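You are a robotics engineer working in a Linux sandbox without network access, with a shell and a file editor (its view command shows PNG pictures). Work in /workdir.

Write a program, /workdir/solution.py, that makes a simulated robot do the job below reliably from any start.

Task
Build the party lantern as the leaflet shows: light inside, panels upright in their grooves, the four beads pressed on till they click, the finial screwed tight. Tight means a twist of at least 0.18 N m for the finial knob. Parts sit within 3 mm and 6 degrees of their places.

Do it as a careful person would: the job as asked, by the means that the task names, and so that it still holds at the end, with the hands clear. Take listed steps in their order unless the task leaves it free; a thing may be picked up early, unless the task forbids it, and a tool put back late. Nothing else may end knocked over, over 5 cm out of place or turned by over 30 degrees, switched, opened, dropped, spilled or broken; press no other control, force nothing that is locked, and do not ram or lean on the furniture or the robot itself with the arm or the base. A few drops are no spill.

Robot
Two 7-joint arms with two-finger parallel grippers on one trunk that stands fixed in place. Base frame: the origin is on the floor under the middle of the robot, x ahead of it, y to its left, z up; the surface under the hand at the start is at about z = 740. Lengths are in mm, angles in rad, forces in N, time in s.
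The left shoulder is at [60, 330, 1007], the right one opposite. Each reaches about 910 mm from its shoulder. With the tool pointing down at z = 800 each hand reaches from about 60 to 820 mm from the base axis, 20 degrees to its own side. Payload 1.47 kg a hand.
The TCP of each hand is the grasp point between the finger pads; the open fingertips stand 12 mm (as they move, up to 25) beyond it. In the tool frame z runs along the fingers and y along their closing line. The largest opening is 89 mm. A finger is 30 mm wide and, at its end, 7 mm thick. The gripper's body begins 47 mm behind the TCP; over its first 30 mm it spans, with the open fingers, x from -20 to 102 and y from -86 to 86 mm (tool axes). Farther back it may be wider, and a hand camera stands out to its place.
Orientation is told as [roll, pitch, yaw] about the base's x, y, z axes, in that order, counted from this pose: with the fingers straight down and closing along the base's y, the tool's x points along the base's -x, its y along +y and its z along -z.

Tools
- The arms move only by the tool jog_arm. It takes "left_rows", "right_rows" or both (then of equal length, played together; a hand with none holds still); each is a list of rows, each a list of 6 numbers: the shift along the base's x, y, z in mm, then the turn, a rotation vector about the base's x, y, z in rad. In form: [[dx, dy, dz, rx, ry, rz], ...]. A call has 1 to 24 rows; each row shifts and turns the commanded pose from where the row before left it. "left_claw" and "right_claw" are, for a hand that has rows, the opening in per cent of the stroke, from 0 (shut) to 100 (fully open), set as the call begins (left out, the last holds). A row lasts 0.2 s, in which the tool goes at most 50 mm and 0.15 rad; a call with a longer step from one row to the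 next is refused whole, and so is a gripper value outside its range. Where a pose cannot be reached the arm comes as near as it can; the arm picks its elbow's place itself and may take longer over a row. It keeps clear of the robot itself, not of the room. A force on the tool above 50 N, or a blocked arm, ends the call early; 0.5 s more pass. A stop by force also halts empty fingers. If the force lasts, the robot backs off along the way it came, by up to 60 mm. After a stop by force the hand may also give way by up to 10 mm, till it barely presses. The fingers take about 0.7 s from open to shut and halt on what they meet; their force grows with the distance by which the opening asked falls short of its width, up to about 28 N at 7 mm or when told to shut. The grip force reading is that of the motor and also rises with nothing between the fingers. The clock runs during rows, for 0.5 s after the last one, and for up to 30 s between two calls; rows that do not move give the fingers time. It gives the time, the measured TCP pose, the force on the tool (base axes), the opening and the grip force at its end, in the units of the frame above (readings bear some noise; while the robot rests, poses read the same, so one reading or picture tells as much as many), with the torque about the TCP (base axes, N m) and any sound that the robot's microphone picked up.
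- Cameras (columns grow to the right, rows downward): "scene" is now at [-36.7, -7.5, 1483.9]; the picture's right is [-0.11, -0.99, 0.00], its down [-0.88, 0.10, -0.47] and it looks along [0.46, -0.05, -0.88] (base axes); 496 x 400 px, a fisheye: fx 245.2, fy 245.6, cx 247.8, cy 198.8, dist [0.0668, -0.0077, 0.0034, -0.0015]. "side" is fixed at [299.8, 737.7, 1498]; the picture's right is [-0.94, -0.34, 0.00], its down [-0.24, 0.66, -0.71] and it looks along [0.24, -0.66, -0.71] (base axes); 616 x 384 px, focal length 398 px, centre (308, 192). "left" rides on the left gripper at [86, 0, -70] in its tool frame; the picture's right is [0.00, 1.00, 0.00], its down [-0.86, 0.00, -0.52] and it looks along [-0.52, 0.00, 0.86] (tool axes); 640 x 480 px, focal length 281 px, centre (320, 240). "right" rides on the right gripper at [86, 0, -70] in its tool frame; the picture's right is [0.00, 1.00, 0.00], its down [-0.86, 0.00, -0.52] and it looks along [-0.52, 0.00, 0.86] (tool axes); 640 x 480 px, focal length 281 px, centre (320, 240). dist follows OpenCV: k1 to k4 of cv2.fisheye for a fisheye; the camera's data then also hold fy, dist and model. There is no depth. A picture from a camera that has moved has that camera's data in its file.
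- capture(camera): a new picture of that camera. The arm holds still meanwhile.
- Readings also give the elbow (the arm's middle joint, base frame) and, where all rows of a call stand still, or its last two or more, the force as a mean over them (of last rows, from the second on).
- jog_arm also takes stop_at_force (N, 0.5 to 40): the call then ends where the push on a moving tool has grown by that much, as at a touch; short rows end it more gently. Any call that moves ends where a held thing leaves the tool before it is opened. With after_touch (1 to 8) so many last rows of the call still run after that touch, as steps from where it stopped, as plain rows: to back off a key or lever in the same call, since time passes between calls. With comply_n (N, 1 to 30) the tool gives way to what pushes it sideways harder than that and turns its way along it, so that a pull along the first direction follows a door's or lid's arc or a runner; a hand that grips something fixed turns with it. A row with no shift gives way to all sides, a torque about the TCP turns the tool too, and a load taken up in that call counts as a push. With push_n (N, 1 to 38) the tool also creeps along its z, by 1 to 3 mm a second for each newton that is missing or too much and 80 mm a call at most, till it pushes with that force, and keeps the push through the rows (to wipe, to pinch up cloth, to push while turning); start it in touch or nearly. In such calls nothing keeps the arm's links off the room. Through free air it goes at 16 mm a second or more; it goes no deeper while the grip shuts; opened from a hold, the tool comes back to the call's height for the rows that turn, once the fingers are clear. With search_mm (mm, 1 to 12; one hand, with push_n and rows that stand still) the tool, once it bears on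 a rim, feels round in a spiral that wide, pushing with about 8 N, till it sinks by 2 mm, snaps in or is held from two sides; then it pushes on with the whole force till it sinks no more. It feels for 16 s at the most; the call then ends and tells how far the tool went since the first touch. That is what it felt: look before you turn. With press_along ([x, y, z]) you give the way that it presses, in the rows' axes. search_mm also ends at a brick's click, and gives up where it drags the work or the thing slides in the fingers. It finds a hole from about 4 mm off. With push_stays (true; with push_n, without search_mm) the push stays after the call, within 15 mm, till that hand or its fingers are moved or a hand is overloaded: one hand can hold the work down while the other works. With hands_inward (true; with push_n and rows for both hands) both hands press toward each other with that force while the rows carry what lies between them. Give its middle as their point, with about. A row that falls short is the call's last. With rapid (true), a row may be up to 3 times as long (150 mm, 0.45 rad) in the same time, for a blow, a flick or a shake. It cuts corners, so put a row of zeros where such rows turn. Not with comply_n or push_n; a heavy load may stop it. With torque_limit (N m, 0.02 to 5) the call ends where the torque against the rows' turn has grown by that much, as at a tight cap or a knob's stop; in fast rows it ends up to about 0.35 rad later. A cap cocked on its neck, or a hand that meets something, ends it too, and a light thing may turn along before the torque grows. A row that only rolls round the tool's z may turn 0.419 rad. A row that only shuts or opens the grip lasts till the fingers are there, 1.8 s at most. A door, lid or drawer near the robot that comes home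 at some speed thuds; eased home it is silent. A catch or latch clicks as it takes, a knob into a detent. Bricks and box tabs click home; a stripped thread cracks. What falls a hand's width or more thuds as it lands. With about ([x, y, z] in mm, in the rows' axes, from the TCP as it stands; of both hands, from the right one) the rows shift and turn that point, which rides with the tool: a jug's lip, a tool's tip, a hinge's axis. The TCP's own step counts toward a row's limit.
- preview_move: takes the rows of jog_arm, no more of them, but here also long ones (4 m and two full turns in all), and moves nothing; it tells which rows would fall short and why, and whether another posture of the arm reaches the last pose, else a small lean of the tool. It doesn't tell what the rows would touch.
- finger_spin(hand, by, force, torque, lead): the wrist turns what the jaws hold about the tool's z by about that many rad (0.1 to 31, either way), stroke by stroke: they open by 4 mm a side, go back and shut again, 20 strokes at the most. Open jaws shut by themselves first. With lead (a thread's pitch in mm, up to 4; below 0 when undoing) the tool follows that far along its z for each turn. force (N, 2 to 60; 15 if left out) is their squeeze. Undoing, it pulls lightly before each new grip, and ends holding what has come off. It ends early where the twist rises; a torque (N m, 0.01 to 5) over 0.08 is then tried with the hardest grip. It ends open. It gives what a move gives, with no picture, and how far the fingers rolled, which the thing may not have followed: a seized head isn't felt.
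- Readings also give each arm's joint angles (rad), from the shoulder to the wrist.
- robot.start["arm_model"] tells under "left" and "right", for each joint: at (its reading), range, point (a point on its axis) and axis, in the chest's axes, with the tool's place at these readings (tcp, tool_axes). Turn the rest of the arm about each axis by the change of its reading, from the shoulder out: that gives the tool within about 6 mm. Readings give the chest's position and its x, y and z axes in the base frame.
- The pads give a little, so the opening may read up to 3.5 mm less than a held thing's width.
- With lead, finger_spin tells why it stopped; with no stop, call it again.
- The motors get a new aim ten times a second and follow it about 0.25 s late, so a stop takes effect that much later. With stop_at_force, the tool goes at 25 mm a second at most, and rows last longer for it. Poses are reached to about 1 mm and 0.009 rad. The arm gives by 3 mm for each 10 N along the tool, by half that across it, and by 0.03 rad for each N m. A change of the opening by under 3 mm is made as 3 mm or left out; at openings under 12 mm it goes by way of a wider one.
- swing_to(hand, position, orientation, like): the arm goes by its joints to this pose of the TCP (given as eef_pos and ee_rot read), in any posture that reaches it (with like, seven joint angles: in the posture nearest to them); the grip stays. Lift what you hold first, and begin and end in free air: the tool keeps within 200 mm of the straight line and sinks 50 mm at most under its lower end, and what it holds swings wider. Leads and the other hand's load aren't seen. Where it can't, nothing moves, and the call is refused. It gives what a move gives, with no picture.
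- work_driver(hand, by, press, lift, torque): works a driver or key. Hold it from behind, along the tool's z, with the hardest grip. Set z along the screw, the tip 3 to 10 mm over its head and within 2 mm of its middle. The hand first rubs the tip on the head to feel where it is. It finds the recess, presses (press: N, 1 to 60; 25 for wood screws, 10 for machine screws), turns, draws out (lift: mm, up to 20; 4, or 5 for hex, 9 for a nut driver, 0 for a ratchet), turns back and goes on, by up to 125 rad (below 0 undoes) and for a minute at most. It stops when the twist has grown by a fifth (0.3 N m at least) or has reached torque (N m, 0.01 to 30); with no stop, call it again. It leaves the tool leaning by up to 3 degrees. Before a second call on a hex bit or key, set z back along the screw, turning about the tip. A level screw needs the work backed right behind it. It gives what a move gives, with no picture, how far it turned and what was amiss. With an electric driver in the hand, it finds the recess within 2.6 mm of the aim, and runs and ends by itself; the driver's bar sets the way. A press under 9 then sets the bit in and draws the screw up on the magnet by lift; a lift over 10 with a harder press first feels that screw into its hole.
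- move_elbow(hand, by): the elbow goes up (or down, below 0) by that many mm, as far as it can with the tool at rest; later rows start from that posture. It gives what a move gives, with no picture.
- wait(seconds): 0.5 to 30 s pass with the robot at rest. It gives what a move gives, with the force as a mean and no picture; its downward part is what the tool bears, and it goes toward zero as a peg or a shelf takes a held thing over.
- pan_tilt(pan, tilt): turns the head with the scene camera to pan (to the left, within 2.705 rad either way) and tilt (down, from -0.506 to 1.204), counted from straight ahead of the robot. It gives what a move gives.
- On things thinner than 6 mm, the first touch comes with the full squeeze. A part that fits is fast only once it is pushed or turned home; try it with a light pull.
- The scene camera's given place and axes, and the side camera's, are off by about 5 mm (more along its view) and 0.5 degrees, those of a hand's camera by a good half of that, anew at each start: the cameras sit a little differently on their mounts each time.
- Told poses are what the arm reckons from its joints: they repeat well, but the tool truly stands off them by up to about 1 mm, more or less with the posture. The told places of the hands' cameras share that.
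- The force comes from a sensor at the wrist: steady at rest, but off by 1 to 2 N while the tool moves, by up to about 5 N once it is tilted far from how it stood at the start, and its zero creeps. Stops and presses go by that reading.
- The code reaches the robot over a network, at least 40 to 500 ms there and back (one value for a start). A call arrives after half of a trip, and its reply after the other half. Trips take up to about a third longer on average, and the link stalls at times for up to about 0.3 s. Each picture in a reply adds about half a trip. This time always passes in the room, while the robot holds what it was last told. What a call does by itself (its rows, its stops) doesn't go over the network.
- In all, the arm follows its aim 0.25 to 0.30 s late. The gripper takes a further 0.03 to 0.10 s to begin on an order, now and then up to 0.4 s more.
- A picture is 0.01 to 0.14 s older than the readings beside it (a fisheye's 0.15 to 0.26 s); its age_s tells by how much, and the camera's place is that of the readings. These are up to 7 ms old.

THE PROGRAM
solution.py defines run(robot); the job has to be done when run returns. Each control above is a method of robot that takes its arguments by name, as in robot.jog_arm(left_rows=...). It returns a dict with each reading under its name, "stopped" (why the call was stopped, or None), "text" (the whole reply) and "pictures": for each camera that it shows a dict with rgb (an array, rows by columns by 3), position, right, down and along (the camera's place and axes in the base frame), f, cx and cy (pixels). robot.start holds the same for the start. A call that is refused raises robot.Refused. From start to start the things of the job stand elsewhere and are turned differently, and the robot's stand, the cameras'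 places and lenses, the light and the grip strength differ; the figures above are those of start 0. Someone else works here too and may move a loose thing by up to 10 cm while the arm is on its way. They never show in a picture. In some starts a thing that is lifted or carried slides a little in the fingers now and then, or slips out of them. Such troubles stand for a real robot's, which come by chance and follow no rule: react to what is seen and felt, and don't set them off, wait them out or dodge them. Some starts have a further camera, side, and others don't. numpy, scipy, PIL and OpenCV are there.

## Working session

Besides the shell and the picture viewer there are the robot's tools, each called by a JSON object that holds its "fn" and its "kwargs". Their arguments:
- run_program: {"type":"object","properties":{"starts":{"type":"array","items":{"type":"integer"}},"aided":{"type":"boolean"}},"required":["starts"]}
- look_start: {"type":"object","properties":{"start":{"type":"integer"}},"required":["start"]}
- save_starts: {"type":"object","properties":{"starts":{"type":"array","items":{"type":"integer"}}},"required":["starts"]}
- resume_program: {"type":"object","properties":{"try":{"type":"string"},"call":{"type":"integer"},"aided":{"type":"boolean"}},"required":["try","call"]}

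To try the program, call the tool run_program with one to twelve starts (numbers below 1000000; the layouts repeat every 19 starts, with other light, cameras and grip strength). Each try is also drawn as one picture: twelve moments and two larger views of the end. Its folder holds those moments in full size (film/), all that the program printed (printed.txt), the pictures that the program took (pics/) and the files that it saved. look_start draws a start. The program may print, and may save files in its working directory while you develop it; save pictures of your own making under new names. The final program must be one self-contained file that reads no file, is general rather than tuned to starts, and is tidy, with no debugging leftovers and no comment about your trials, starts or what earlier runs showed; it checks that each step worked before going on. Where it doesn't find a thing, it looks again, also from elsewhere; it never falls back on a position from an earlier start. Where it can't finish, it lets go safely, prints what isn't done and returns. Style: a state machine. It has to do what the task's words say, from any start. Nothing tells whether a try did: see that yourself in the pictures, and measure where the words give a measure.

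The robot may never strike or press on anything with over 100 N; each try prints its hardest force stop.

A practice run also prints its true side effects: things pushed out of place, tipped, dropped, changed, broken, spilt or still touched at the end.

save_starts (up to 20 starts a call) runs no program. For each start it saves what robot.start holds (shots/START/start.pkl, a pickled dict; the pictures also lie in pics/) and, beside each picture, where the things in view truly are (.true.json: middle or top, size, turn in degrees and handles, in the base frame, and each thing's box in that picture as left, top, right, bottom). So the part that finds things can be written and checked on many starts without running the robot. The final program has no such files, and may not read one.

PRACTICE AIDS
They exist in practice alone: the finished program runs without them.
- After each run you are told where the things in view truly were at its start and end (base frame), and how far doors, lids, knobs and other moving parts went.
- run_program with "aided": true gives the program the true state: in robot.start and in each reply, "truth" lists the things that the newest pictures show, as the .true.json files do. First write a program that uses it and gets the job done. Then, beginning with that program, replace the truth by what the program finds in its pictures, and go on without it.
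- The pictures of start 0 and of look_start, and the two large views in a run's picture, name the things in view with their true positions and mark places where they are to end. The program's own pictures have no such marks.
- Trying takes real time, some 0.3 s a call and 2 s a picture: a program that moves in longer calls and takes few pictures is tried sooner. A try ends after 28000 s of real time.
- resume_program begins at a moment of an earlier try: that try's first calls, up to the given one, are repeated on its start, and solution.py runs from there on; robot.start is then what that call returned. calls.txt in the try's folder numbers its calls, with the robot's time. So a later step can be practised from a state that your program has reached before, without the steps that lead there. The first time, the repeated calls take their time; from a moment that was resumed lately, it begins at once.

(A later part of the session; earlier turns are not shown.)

View /workdir/v/a.png

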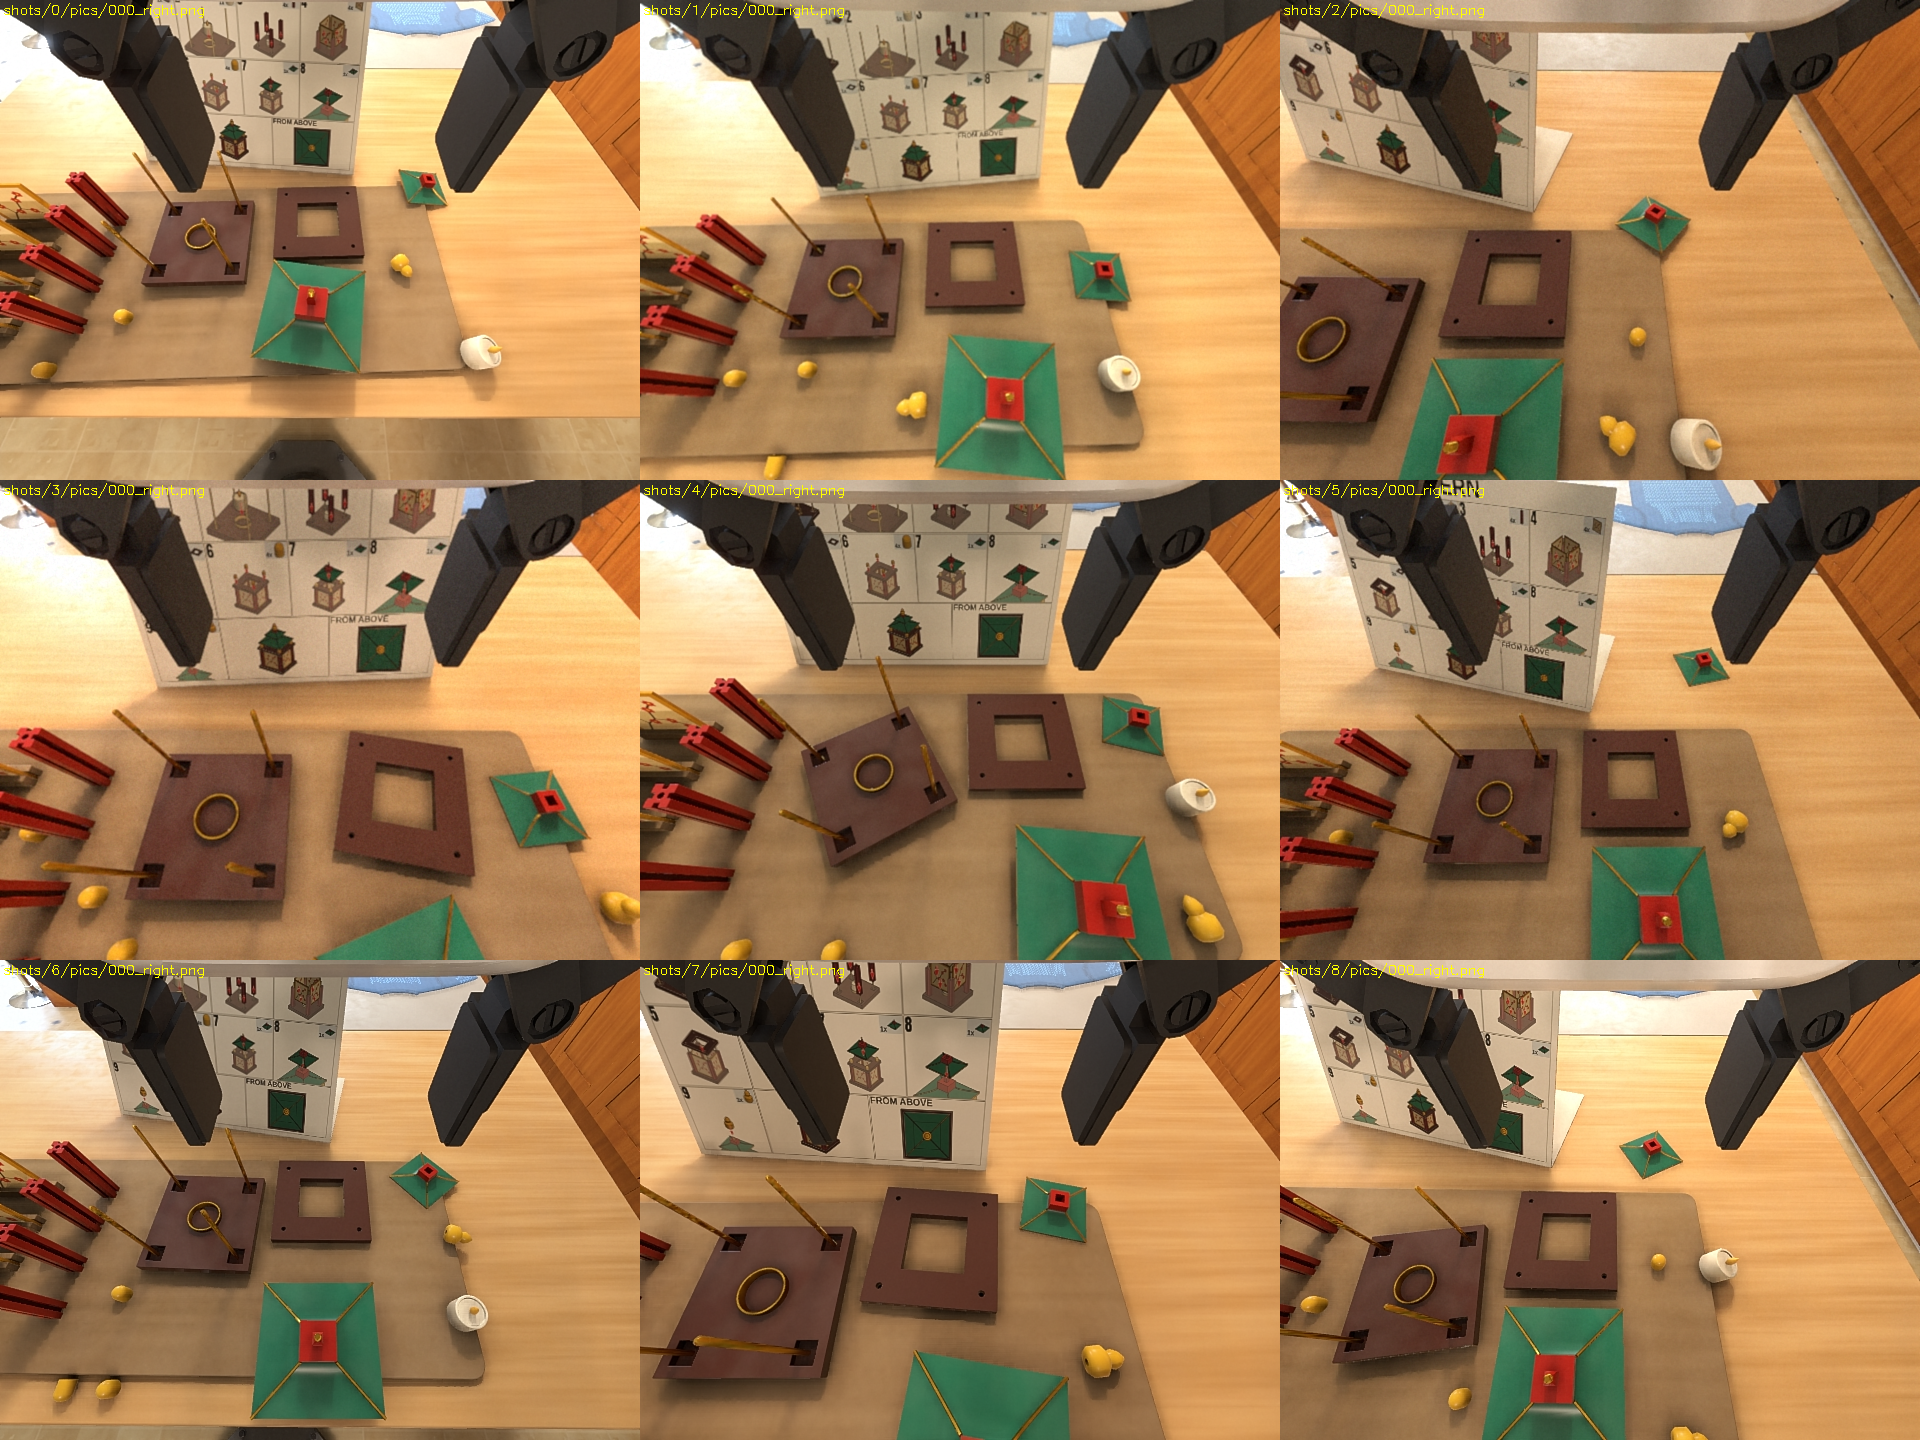

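View /workdir/v/b.png

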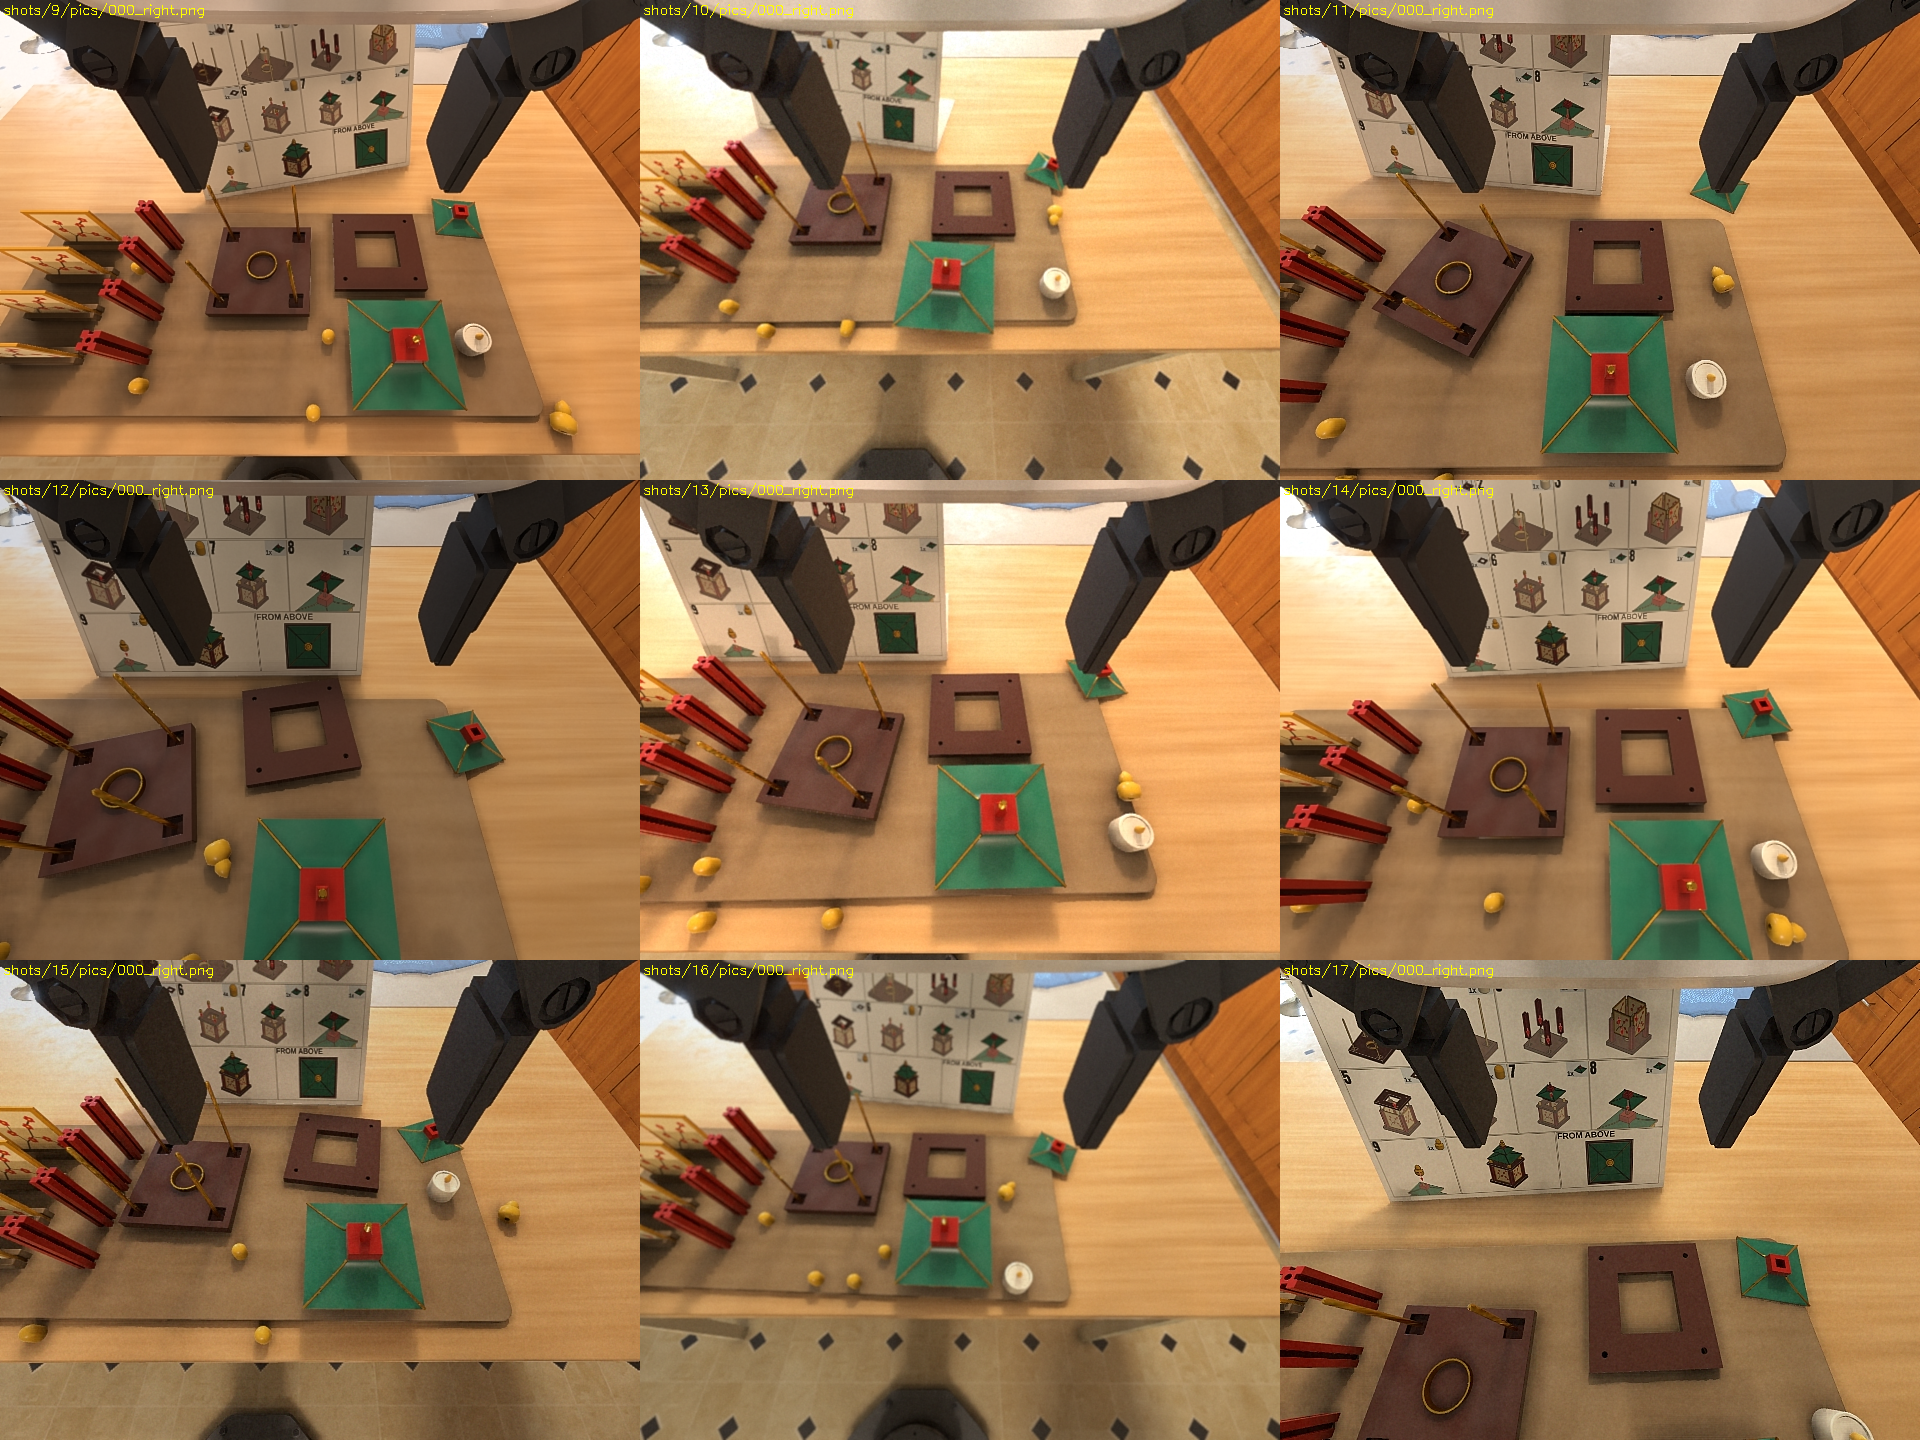

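```bash
cd /workdir; cat > solution.py <<'EOF'
import numpy as np, pickle, math
from scipy.spatial.transform import Rotation as Rot
R0=np.diag([-1.,1.,-1.])
def Rof(rpy): return Rot.from_euler('xyz',rpy).as_matrix()@R0
class A:
    def __init__(s,robot): s.r=robot; s.last=robot.start; s.log=[]
    def pose(s,h): return np.array(s.last[h+'_eef_pos']),Rof(s.last[h+'_ee_rot'])
    def go(s,h,p,R,claw=None,v=40,w=0.13):
        p0,Ra=s.pose(h); d=np.array(p)-p0; rv=Rot.from_matrix(R@Ra.T).as_rotvec()
        n=max(1,int(math.ceil(max(np.linalg.norm(d)/v,np.linalg.norm(rv)/w))))
        rows=[list(d/n)+list(rv/n)]*n
        while rows:
            kw={h+'_rows':rows[:24]}
            if claw is not None: kw[h+'_claw']=claw
            s.last=s.r.jog_arm(**kw); rows=rows[24:]
        p1,R1=s.pose(h)
        print('go',h,np.round(p,1),'err',np.round(p1-p,1),np.round(Rot.from_matrix(R1@R.T).as_rotvec(),3),s.last['stopped'],s.last['clock'],list(s.last.get('pictures',{})))
    def cap(s,h,name):
        c=s.r.capture(camera=h); s.log.append((name,c))
        return c
    def view(s,h,target,dist,rpy,name,off=(0,0)):
        R=Rof(rpy); al=R@np.array([-.517,0,.856]); dn=R@np.array([-.856,0,-.517]); 
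        cam=np.array(target)-al*dist+dn*off[0]
        s.go(h,cam-R@np.array([86,0,-70.]),R); s.cap(h,name)
def run(robot):
    a=A(robot)
    print(dir(robot))
    T=robot.start['truth']; print(T)
    a.go('left',[300,450,1100],Rof([0,0,0]))
    print(a.last['text']); print({k:type(v) for k,v in a.last.items()})
    a.view('right',[790,30,900],300,[0,-0.55,0],'leaflet',(70,0))
    print(a.log[-1][1]['text']); print(a.log[-1][1].keys())
    a.view('right',[790,90,900],230,[0,-0.55,0],'leaflet2',(40,0))
    a.view('right',[790,-30,900],230,[0,-0.55,0],'leaflet3',(40,0))
    a.go('right',[450,-100,1050],Rof([0,0,0]))
    a.view('right',[420,-36,820],200,[0,0,0],'roof',(30,0))
    a.view('right',[420,-36,820],200,[0,-0.5,0],'roof',(30,0))
    a.go('right',[480,-190,1000],Rof([0,0,0]))
    a.view('right',[530,-180,760],160,[0,0,0],'finial',(10,0))
    a.view('right',[666,-240,760],160,[0,0,0],'sroof',(10,0))
    a.view('right',[666,-240,760],190,[0,-0.6,0],'sroof',(10,0))
    a.view('right',[373,-258,768],170,[0,0,0],'light',(10,0))
    a.view('right',[586,-42,755],220,[0,0,0],'frame',(30,0))
    a.go('right',[400,-300,1100],Rof([0,0,0]))
    a.view('left',[542,142,780],280,[0,0,0],'base',(30,0))
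    a.view('left',[408,293,859],150,[0,0,0],'post',(30,0))
    a.view('left',[408,293,859],150,[0,0.5,0],'post',(10,0))
    a.view('left',[402,423,800],210,[0,0,0],'panel',(30,0))
    a.view('left',[322,382,749],150,[0,0,0],'bead',(30,0))
    pickle.dump(a.log,open('log.pkl','wb'))
EOF
```

```text
(no output)
```

{"fn": "run_program", "kwargs": {"starts": [0], "aided": true}}

```text
start 0: the program ran to its end; ended at 45 s after 34 calls; force stops 0; side effects: none; picture: runs/002_start0/film.png
truly, at the start (base frame, mm): lantern base middle [542.0, 142.0, 822.0], turned -88.0 degrees; battery light middle [373.0, -258.0, 768.0], turned 118.0 degrees; lantern post middle [408.0, 293.0, 804.0], turned -88.0 degrees; lantern post middle [468.0, 295.0, 804.0], turned -88.0 degrees; lantern post middle [528.0, 297.0, 804.0], turned -88.0 degrees; lantern post middle [588.0, 299.0, 804.0], turned -88.0 degrees; blossom panel middle [402.0, 423.0, 799.0], turned -88.0 degrees; blossom panel middle [462.0, 425.0, 799.0], turned -88.0 degrees; blossom panel middle [522.0, 427.0, 799.0], turned -88.0 degrees; blossom panel middle [582.0, 428.0, 799.0], turned -88.0 degrees; top frame middle [586.0, -42.0, 755.0], turned -88.0 degrees; large roof middle [420.0, -36.0, 804.0], turned 82.0 degrees; small roof middle [666.0, -240.0, 761.0], turned -86.0 degrees; corner bead middle [351.0, 305.0, 759.0], turned 140.0 degrees; corner bead middle [439.0, 371.0, 759.0], turned -100.0 degrees; corner bead middle [322.0, 382.0, 749.0], turned 68.0 degrees
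truly, at the end (base frame, mm): lantern base middle [542.0, 142.0, 822.0], turned -88.0 degrees; battery light middle [373.0, -258.0, 768.0], turned 118.0 degrees; lantern post middle [408.0, 293.0, 804.0], turned -88.0 degrees; lantern post middle [468.0, 295.0, 804.0], turned -88.0 degrees; lantern post middle [528.0, 297.0, 804.0], turned -88.0 degrees; lantern post middle [588.0, 299.0, 804.0], turned -88.0 degrees; blossom panel middle [402.0, 423.0, 799.0], turned -88.0 degrees; blossom panel middle [462.0, 425.0, 799.0], turned -88.0 degrees; blossom panel middle [522.0, 427.0, 799.0], turned -88.0 degrees; blossom panel middle [582.0, 428.0, 799.0], turned -88.0 degrees; top frame middle [586.0, -42.0, 755.0], turned -88.0 degrees; large roof middle [420.0, -36.0, 804.0], turned 82.0 degrees; small roof middle [666.0, -240.0, 761.0], turned -86.0 degrees; corner bead middle [351.0, 305.0, 759.0], turned 140.0 degrees; corner bead middle [439.0, 371.0, 759.0], turned -100.0 degrees; corner bead middle [322.0, 382.0, 749.0], turned 68.0 degrees
01, 1.0, 0.0], [0.0, 0.0, 1.0]]
head pan, tilt: [-0.113, 1.086]
{'stopped': <class 'NoneType'>, 'text': <class 'str'>, 'clock': <class 'float'>, 'left_eef_pos': <class 'list'>, 'left_ee_rot': <class 'list'>, 'left_wrist_force': <class 'list'>, 'left_ft_torque': <class 'list'>, 'left_opening': <class 'float'>, 'left_gripper_force': <class 'float'>, 'left_joint angles': <class 'list'>, 'left_elbow': <class 'list'>, 'right_eef_pos': <class 'list'>, 'right_ee_rot': <class 'list'>, 'right_wrist_force': <class 'list'>, 'right_ft_torque': <class 'list'>, 'right_opening': <class 'float'>, 'right_gripper_force': <class 'float'>, 'right_joint angles': <class 'list'>, 'right_elbow': <class 'list'>, "left joints allow a turn about the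 tool's z of": <class 'list'>, 'chest position': <class 'list'>, 'chest axes': <class 'list'>, 'head pan, tilt': <class 'list'>, 'truth': <class 'list'>, 'pictures': <class 'dict'>}
go right [ 665.6   30.  1085.3] err [ 0.2  0.1 -1. ] [-0.003  0.004 -0.004] None 4.4 []
taken
dict_keys(['stopped', 'text', 'taken', 'truth', 'pictures'])
go right [ 714.    90.  1026.5] err [ 0.4 -1.1  3.3] [ 0.003 -0.005  0.004] None 6.8 []
go right [ 714.   -30.  1026.5] err [ 0.2  0.  -0.1] [ 0.    -0.     0.002] None 8.7 []
go right [ 450 -100 1050] err [ 0.1  1.6 -1.8] [-0.001  0.     0.   ] None 11.9 []
go right [428.3 -36.  936.7] err [ 0.3 -0.1 -0.1] [-0.001  0.     0.   ] None 13.5 []
go right [371.3 -36.  926.4] err [-0.1 -0.1 -0.3] [0.004 0.004 0.002] None 15.3 []
go right [ 480 -190 1000] err [ 0.4 -0.7  0.4] [-0.003 -0.002 -0.002] None 17.8 []
go right [ 541.8 -180.   832.1] err [-0.4  0.5 -1.1] [-0.002  0.    -0.002] None 19.7 []
go right [ 677.8 -240.   832.1] err [ 0.1 -0.8  0.4] [ 0.     0.    -0.002] None 21.7 []
go right [ 607.7 -240.   838.7] err [ 0.3 -1.1  0.2] [0.002 0.    0.004] None 23.8 []
go right [ 379.7 -258.   848.7] err [-1.1  2.2 -0.2] [-0.002 -0.01   0.005] None 26.1 []
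go right [583.9 -42.  888.8] err [ 0.7 -1.3  0.1] [-0.002  0.007 -0.007] None 29.5 []
go right [ 400 -300 1100] err [ 0.1  1.1 -0.9] [0.001 0.002 0.002] None 33.4 []
go left [508.9 142.  965.2] err [ 0.6 -0.4 -0.1] [0. 0. 0.] None 37.0 []
go left [442.1 293.  932.9] err [-0.3  0.3  0.7] [0. 0. 0.] None 39.2 []
go left [453.4 293.  906.6] err [ 0.8 -0.9  0.4] [ 0.002  0.001 -0.002] None 41.1 []
go left [405.1 423.  925.3] err [-0.   0.4 -0.7] [-0.002 -0.005 -0.005] None 43.1 []
go left [356.1 382.  822.9] err [-0.2  1.3  0.7] [-0.002  0.004  0.007] None 44.9 []
```

```bash
cd /workdir; ls runs runs/002_start0 runs/002_start0/*/; head -c 3000 runs/002_start0/printed.txt | cut -c1-1200; cat runs/002_start0/calls.txt | head -8; cd runs/002_start0; python3 ../../mont.py ../../v/a.png $(ls pics/*.png | grep -v 000_ | sed -n 2,3p) -r -s 1.6 -c 1
```

```text
runs:
002_start0

runs/002_start0:
calls.txt
film
film.png
log.pkl
pics
printed.txt
solution.py

runs/002_start0/film/:
00_0s.png
01_7s.png
02_7s.png
03_12s.png
04_18s.png
05_24s.png
06_24s.png
07_30s.png
08_37s.png
09_43s.png
10_43s.png
11_45s.png

runs/002_start0/pics/:
000_left.json
000_left.png
000_right.json
000_right.png
000_scene.json
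000_scene.png
000_side.json
000_side.png
003_right.json
003_right.png
006_right.json
006_right.png
008_right.json
008_right.png
012_right.json
012_right.png
014_right.json
014_right.png
018_right.json
018_right.png
020_right.json
020_right.png
023_right.json
023_right.png
025_right.json
025_right.png
028_right.json
028_right.png
032_left.json
032_left.png
034_left.json
034_left.png
036_left.json
036_left.png
039_left.json
039_left.png
041_left.json
041_left.png
['Refused', '__class__', '__delattr__', '__dict__', '__dir__', '__doc__', '__eq__', '__firstlineno__', '__format__', '__ge__', '__getattr__', '__getattribute__', '__getstate__', '__gt__', '__hash__', '__init__', '__init_subclass__', '__le__', '__lt__', '__module__', '__ne__', '__new__', '__reduce__', '__reduce_ex__', '__repr__', '__setattr__', '__sizeof__', '__static_attributes__', '__str__', '__subclasshook__', '__weakref__', '_answer', '_n', 'start']
[{'name': 'lantern base', 'centre': [542.0, 142.0, 822.0], 'size': [150.0, 150.0, 146.0], 'yaw': -88.0, 'tilt': 0, 'foot_top_z': [749.0, 895.0]}, {'name': 'battery light', 'centre': [373.0, -258.0, 768.0], 'size': [38.0, 38.0, 47.0], 'yaw': 118.0, 'tilt': 23, 'foot_top_z': [737.0, 800.0]}, {'name': 'lantern post', 'centre': [408.0, 293.0, 804.0], 'size': [20.0, 20.0, 110.0], 'yaw': -88.0, 'tilt': 0, 'foot_top_z': [749.0, 859.0]}, {'name': 'lantern post', 'centre': [468.0, 295.0, 804.0], 'size': [20.0, 20.0, 110.0], 'yaw': -88.0, 'tilt': 0, 'foot_top_z': [749.0, 859.0]}, {'name': 'lantern post', 'centre': [528.0, 297.0, 804.0], 'size': [20.0, 20.0, 110.0], 'yaw': -88.0, 'tilt': 0, 'foot_top_z': [749.0, 859.0]}, {'name': 'lantern post', 'centre': [588.0, 299.0, 804.0], 'size': [20.0, 20.0, 110.0], 'yaw': -88.0, 'tilt': 0, 'foot_top_z': [749.0, 859.0]}, {'name': 'blossom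 panel', 'centre': [402.0, 423.0, 799.0], 'size': [96.0, 4.0, 101.0], 'yaw': -88.0, 'tilt': 2, 'foot_top_z': [749.0, 850.0]}, {'name': 'blossom panel', 'centre': [462.0, 425.0, 799.0], 'size': [96.0, 4.0, 101.0], 'yaw': -88.0, 'tilt': 2, 'foot_top_z': [749.0, 850.0]}, {'name': 'blossom panel', 'centre': [522.0, 427.0, 
go left [ 300  450 1100] err [-0.8  0.7  0.2] [-0.002  0.     0.   ] None 1.9 []
clock: 1.9
left_eef_pos: [299.2, 450.7, 1100.2]
left_ee_rot: [-0.002, 0.0, 0.0]
left_wrist_force: [-0.2, 0.4, 0.4]
left_ft_torque: [-0.06, -0.03, 0.01]
left_opening: 88.7
left_gr
1 1.9 s jog_arm
2 4.4 s jog_arm
3 4.6 s capture
4 6.8 s jog_arm
5 7.0 s capture
6 8.7 s jog_arm
7 8.9 s capture
8 11.9 s jog_arm
```

View /workdir/v/a.png

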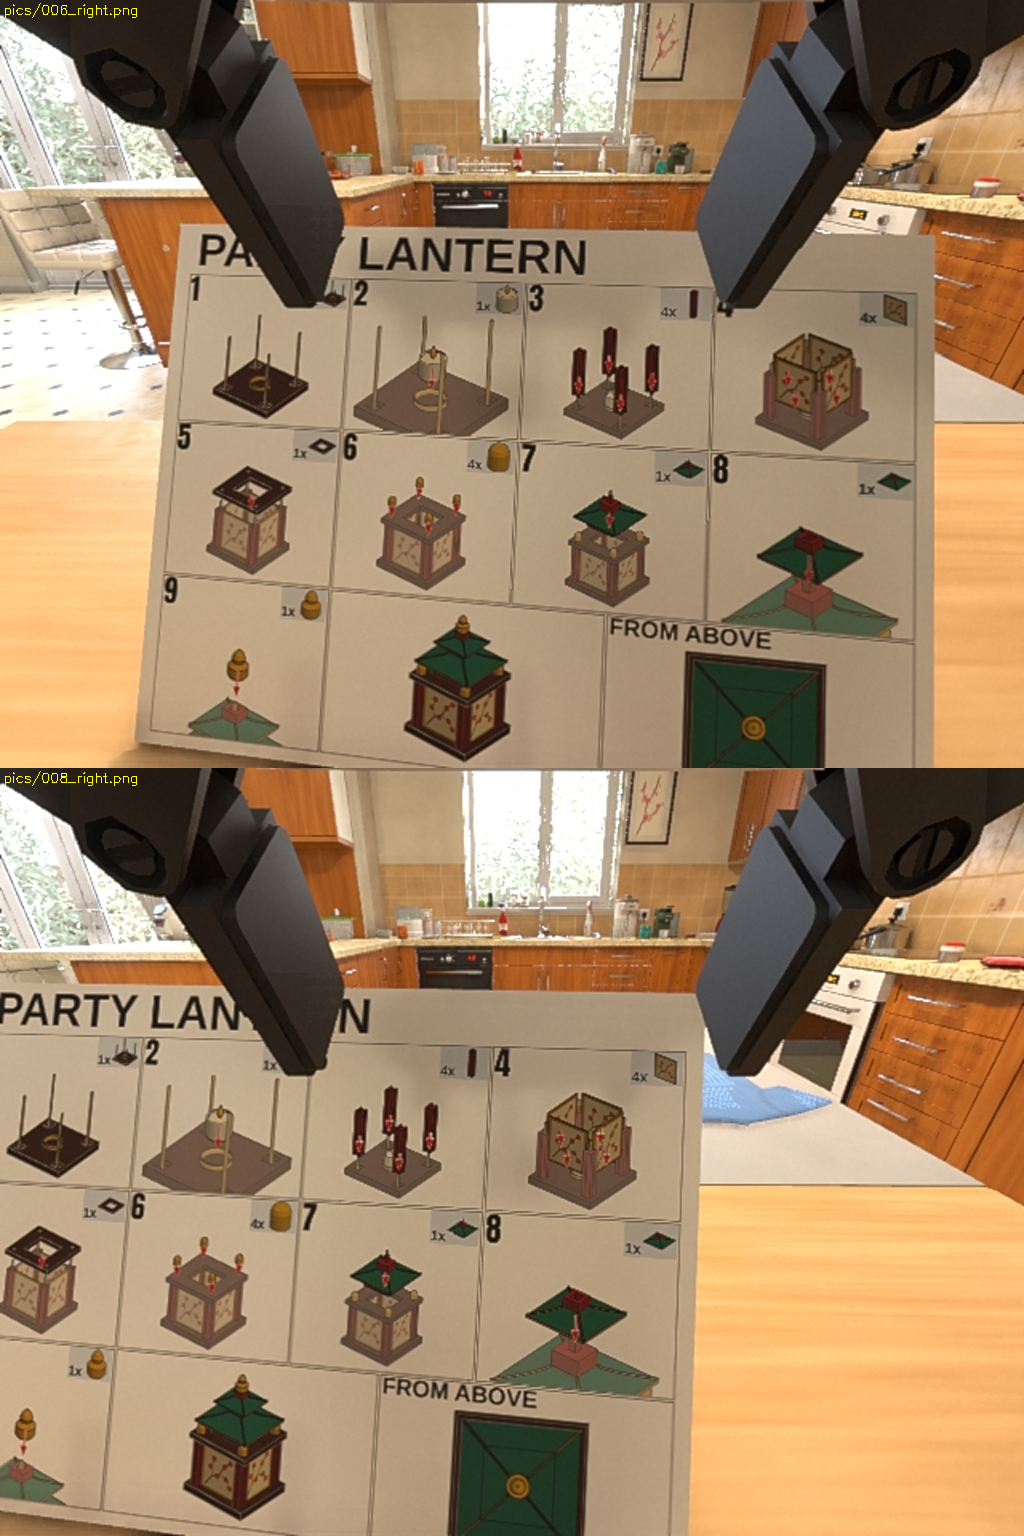

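```bash
cd /workdir/runs/002_start0; python3 ../../mont.py ../../v/a.png pics/012_right.png pics/014_right.png pics/018_right.png pics/020_right.png pics/023_right.png pics/025_right.png -r -s 1.3 -c 2;  python3 ../../mont.py ../../v/b.png pics/028_right.png pics/03[2-9]_left.png pics/041_left.png -r -s 1.3 -c 2
```

```text
(no output)
```

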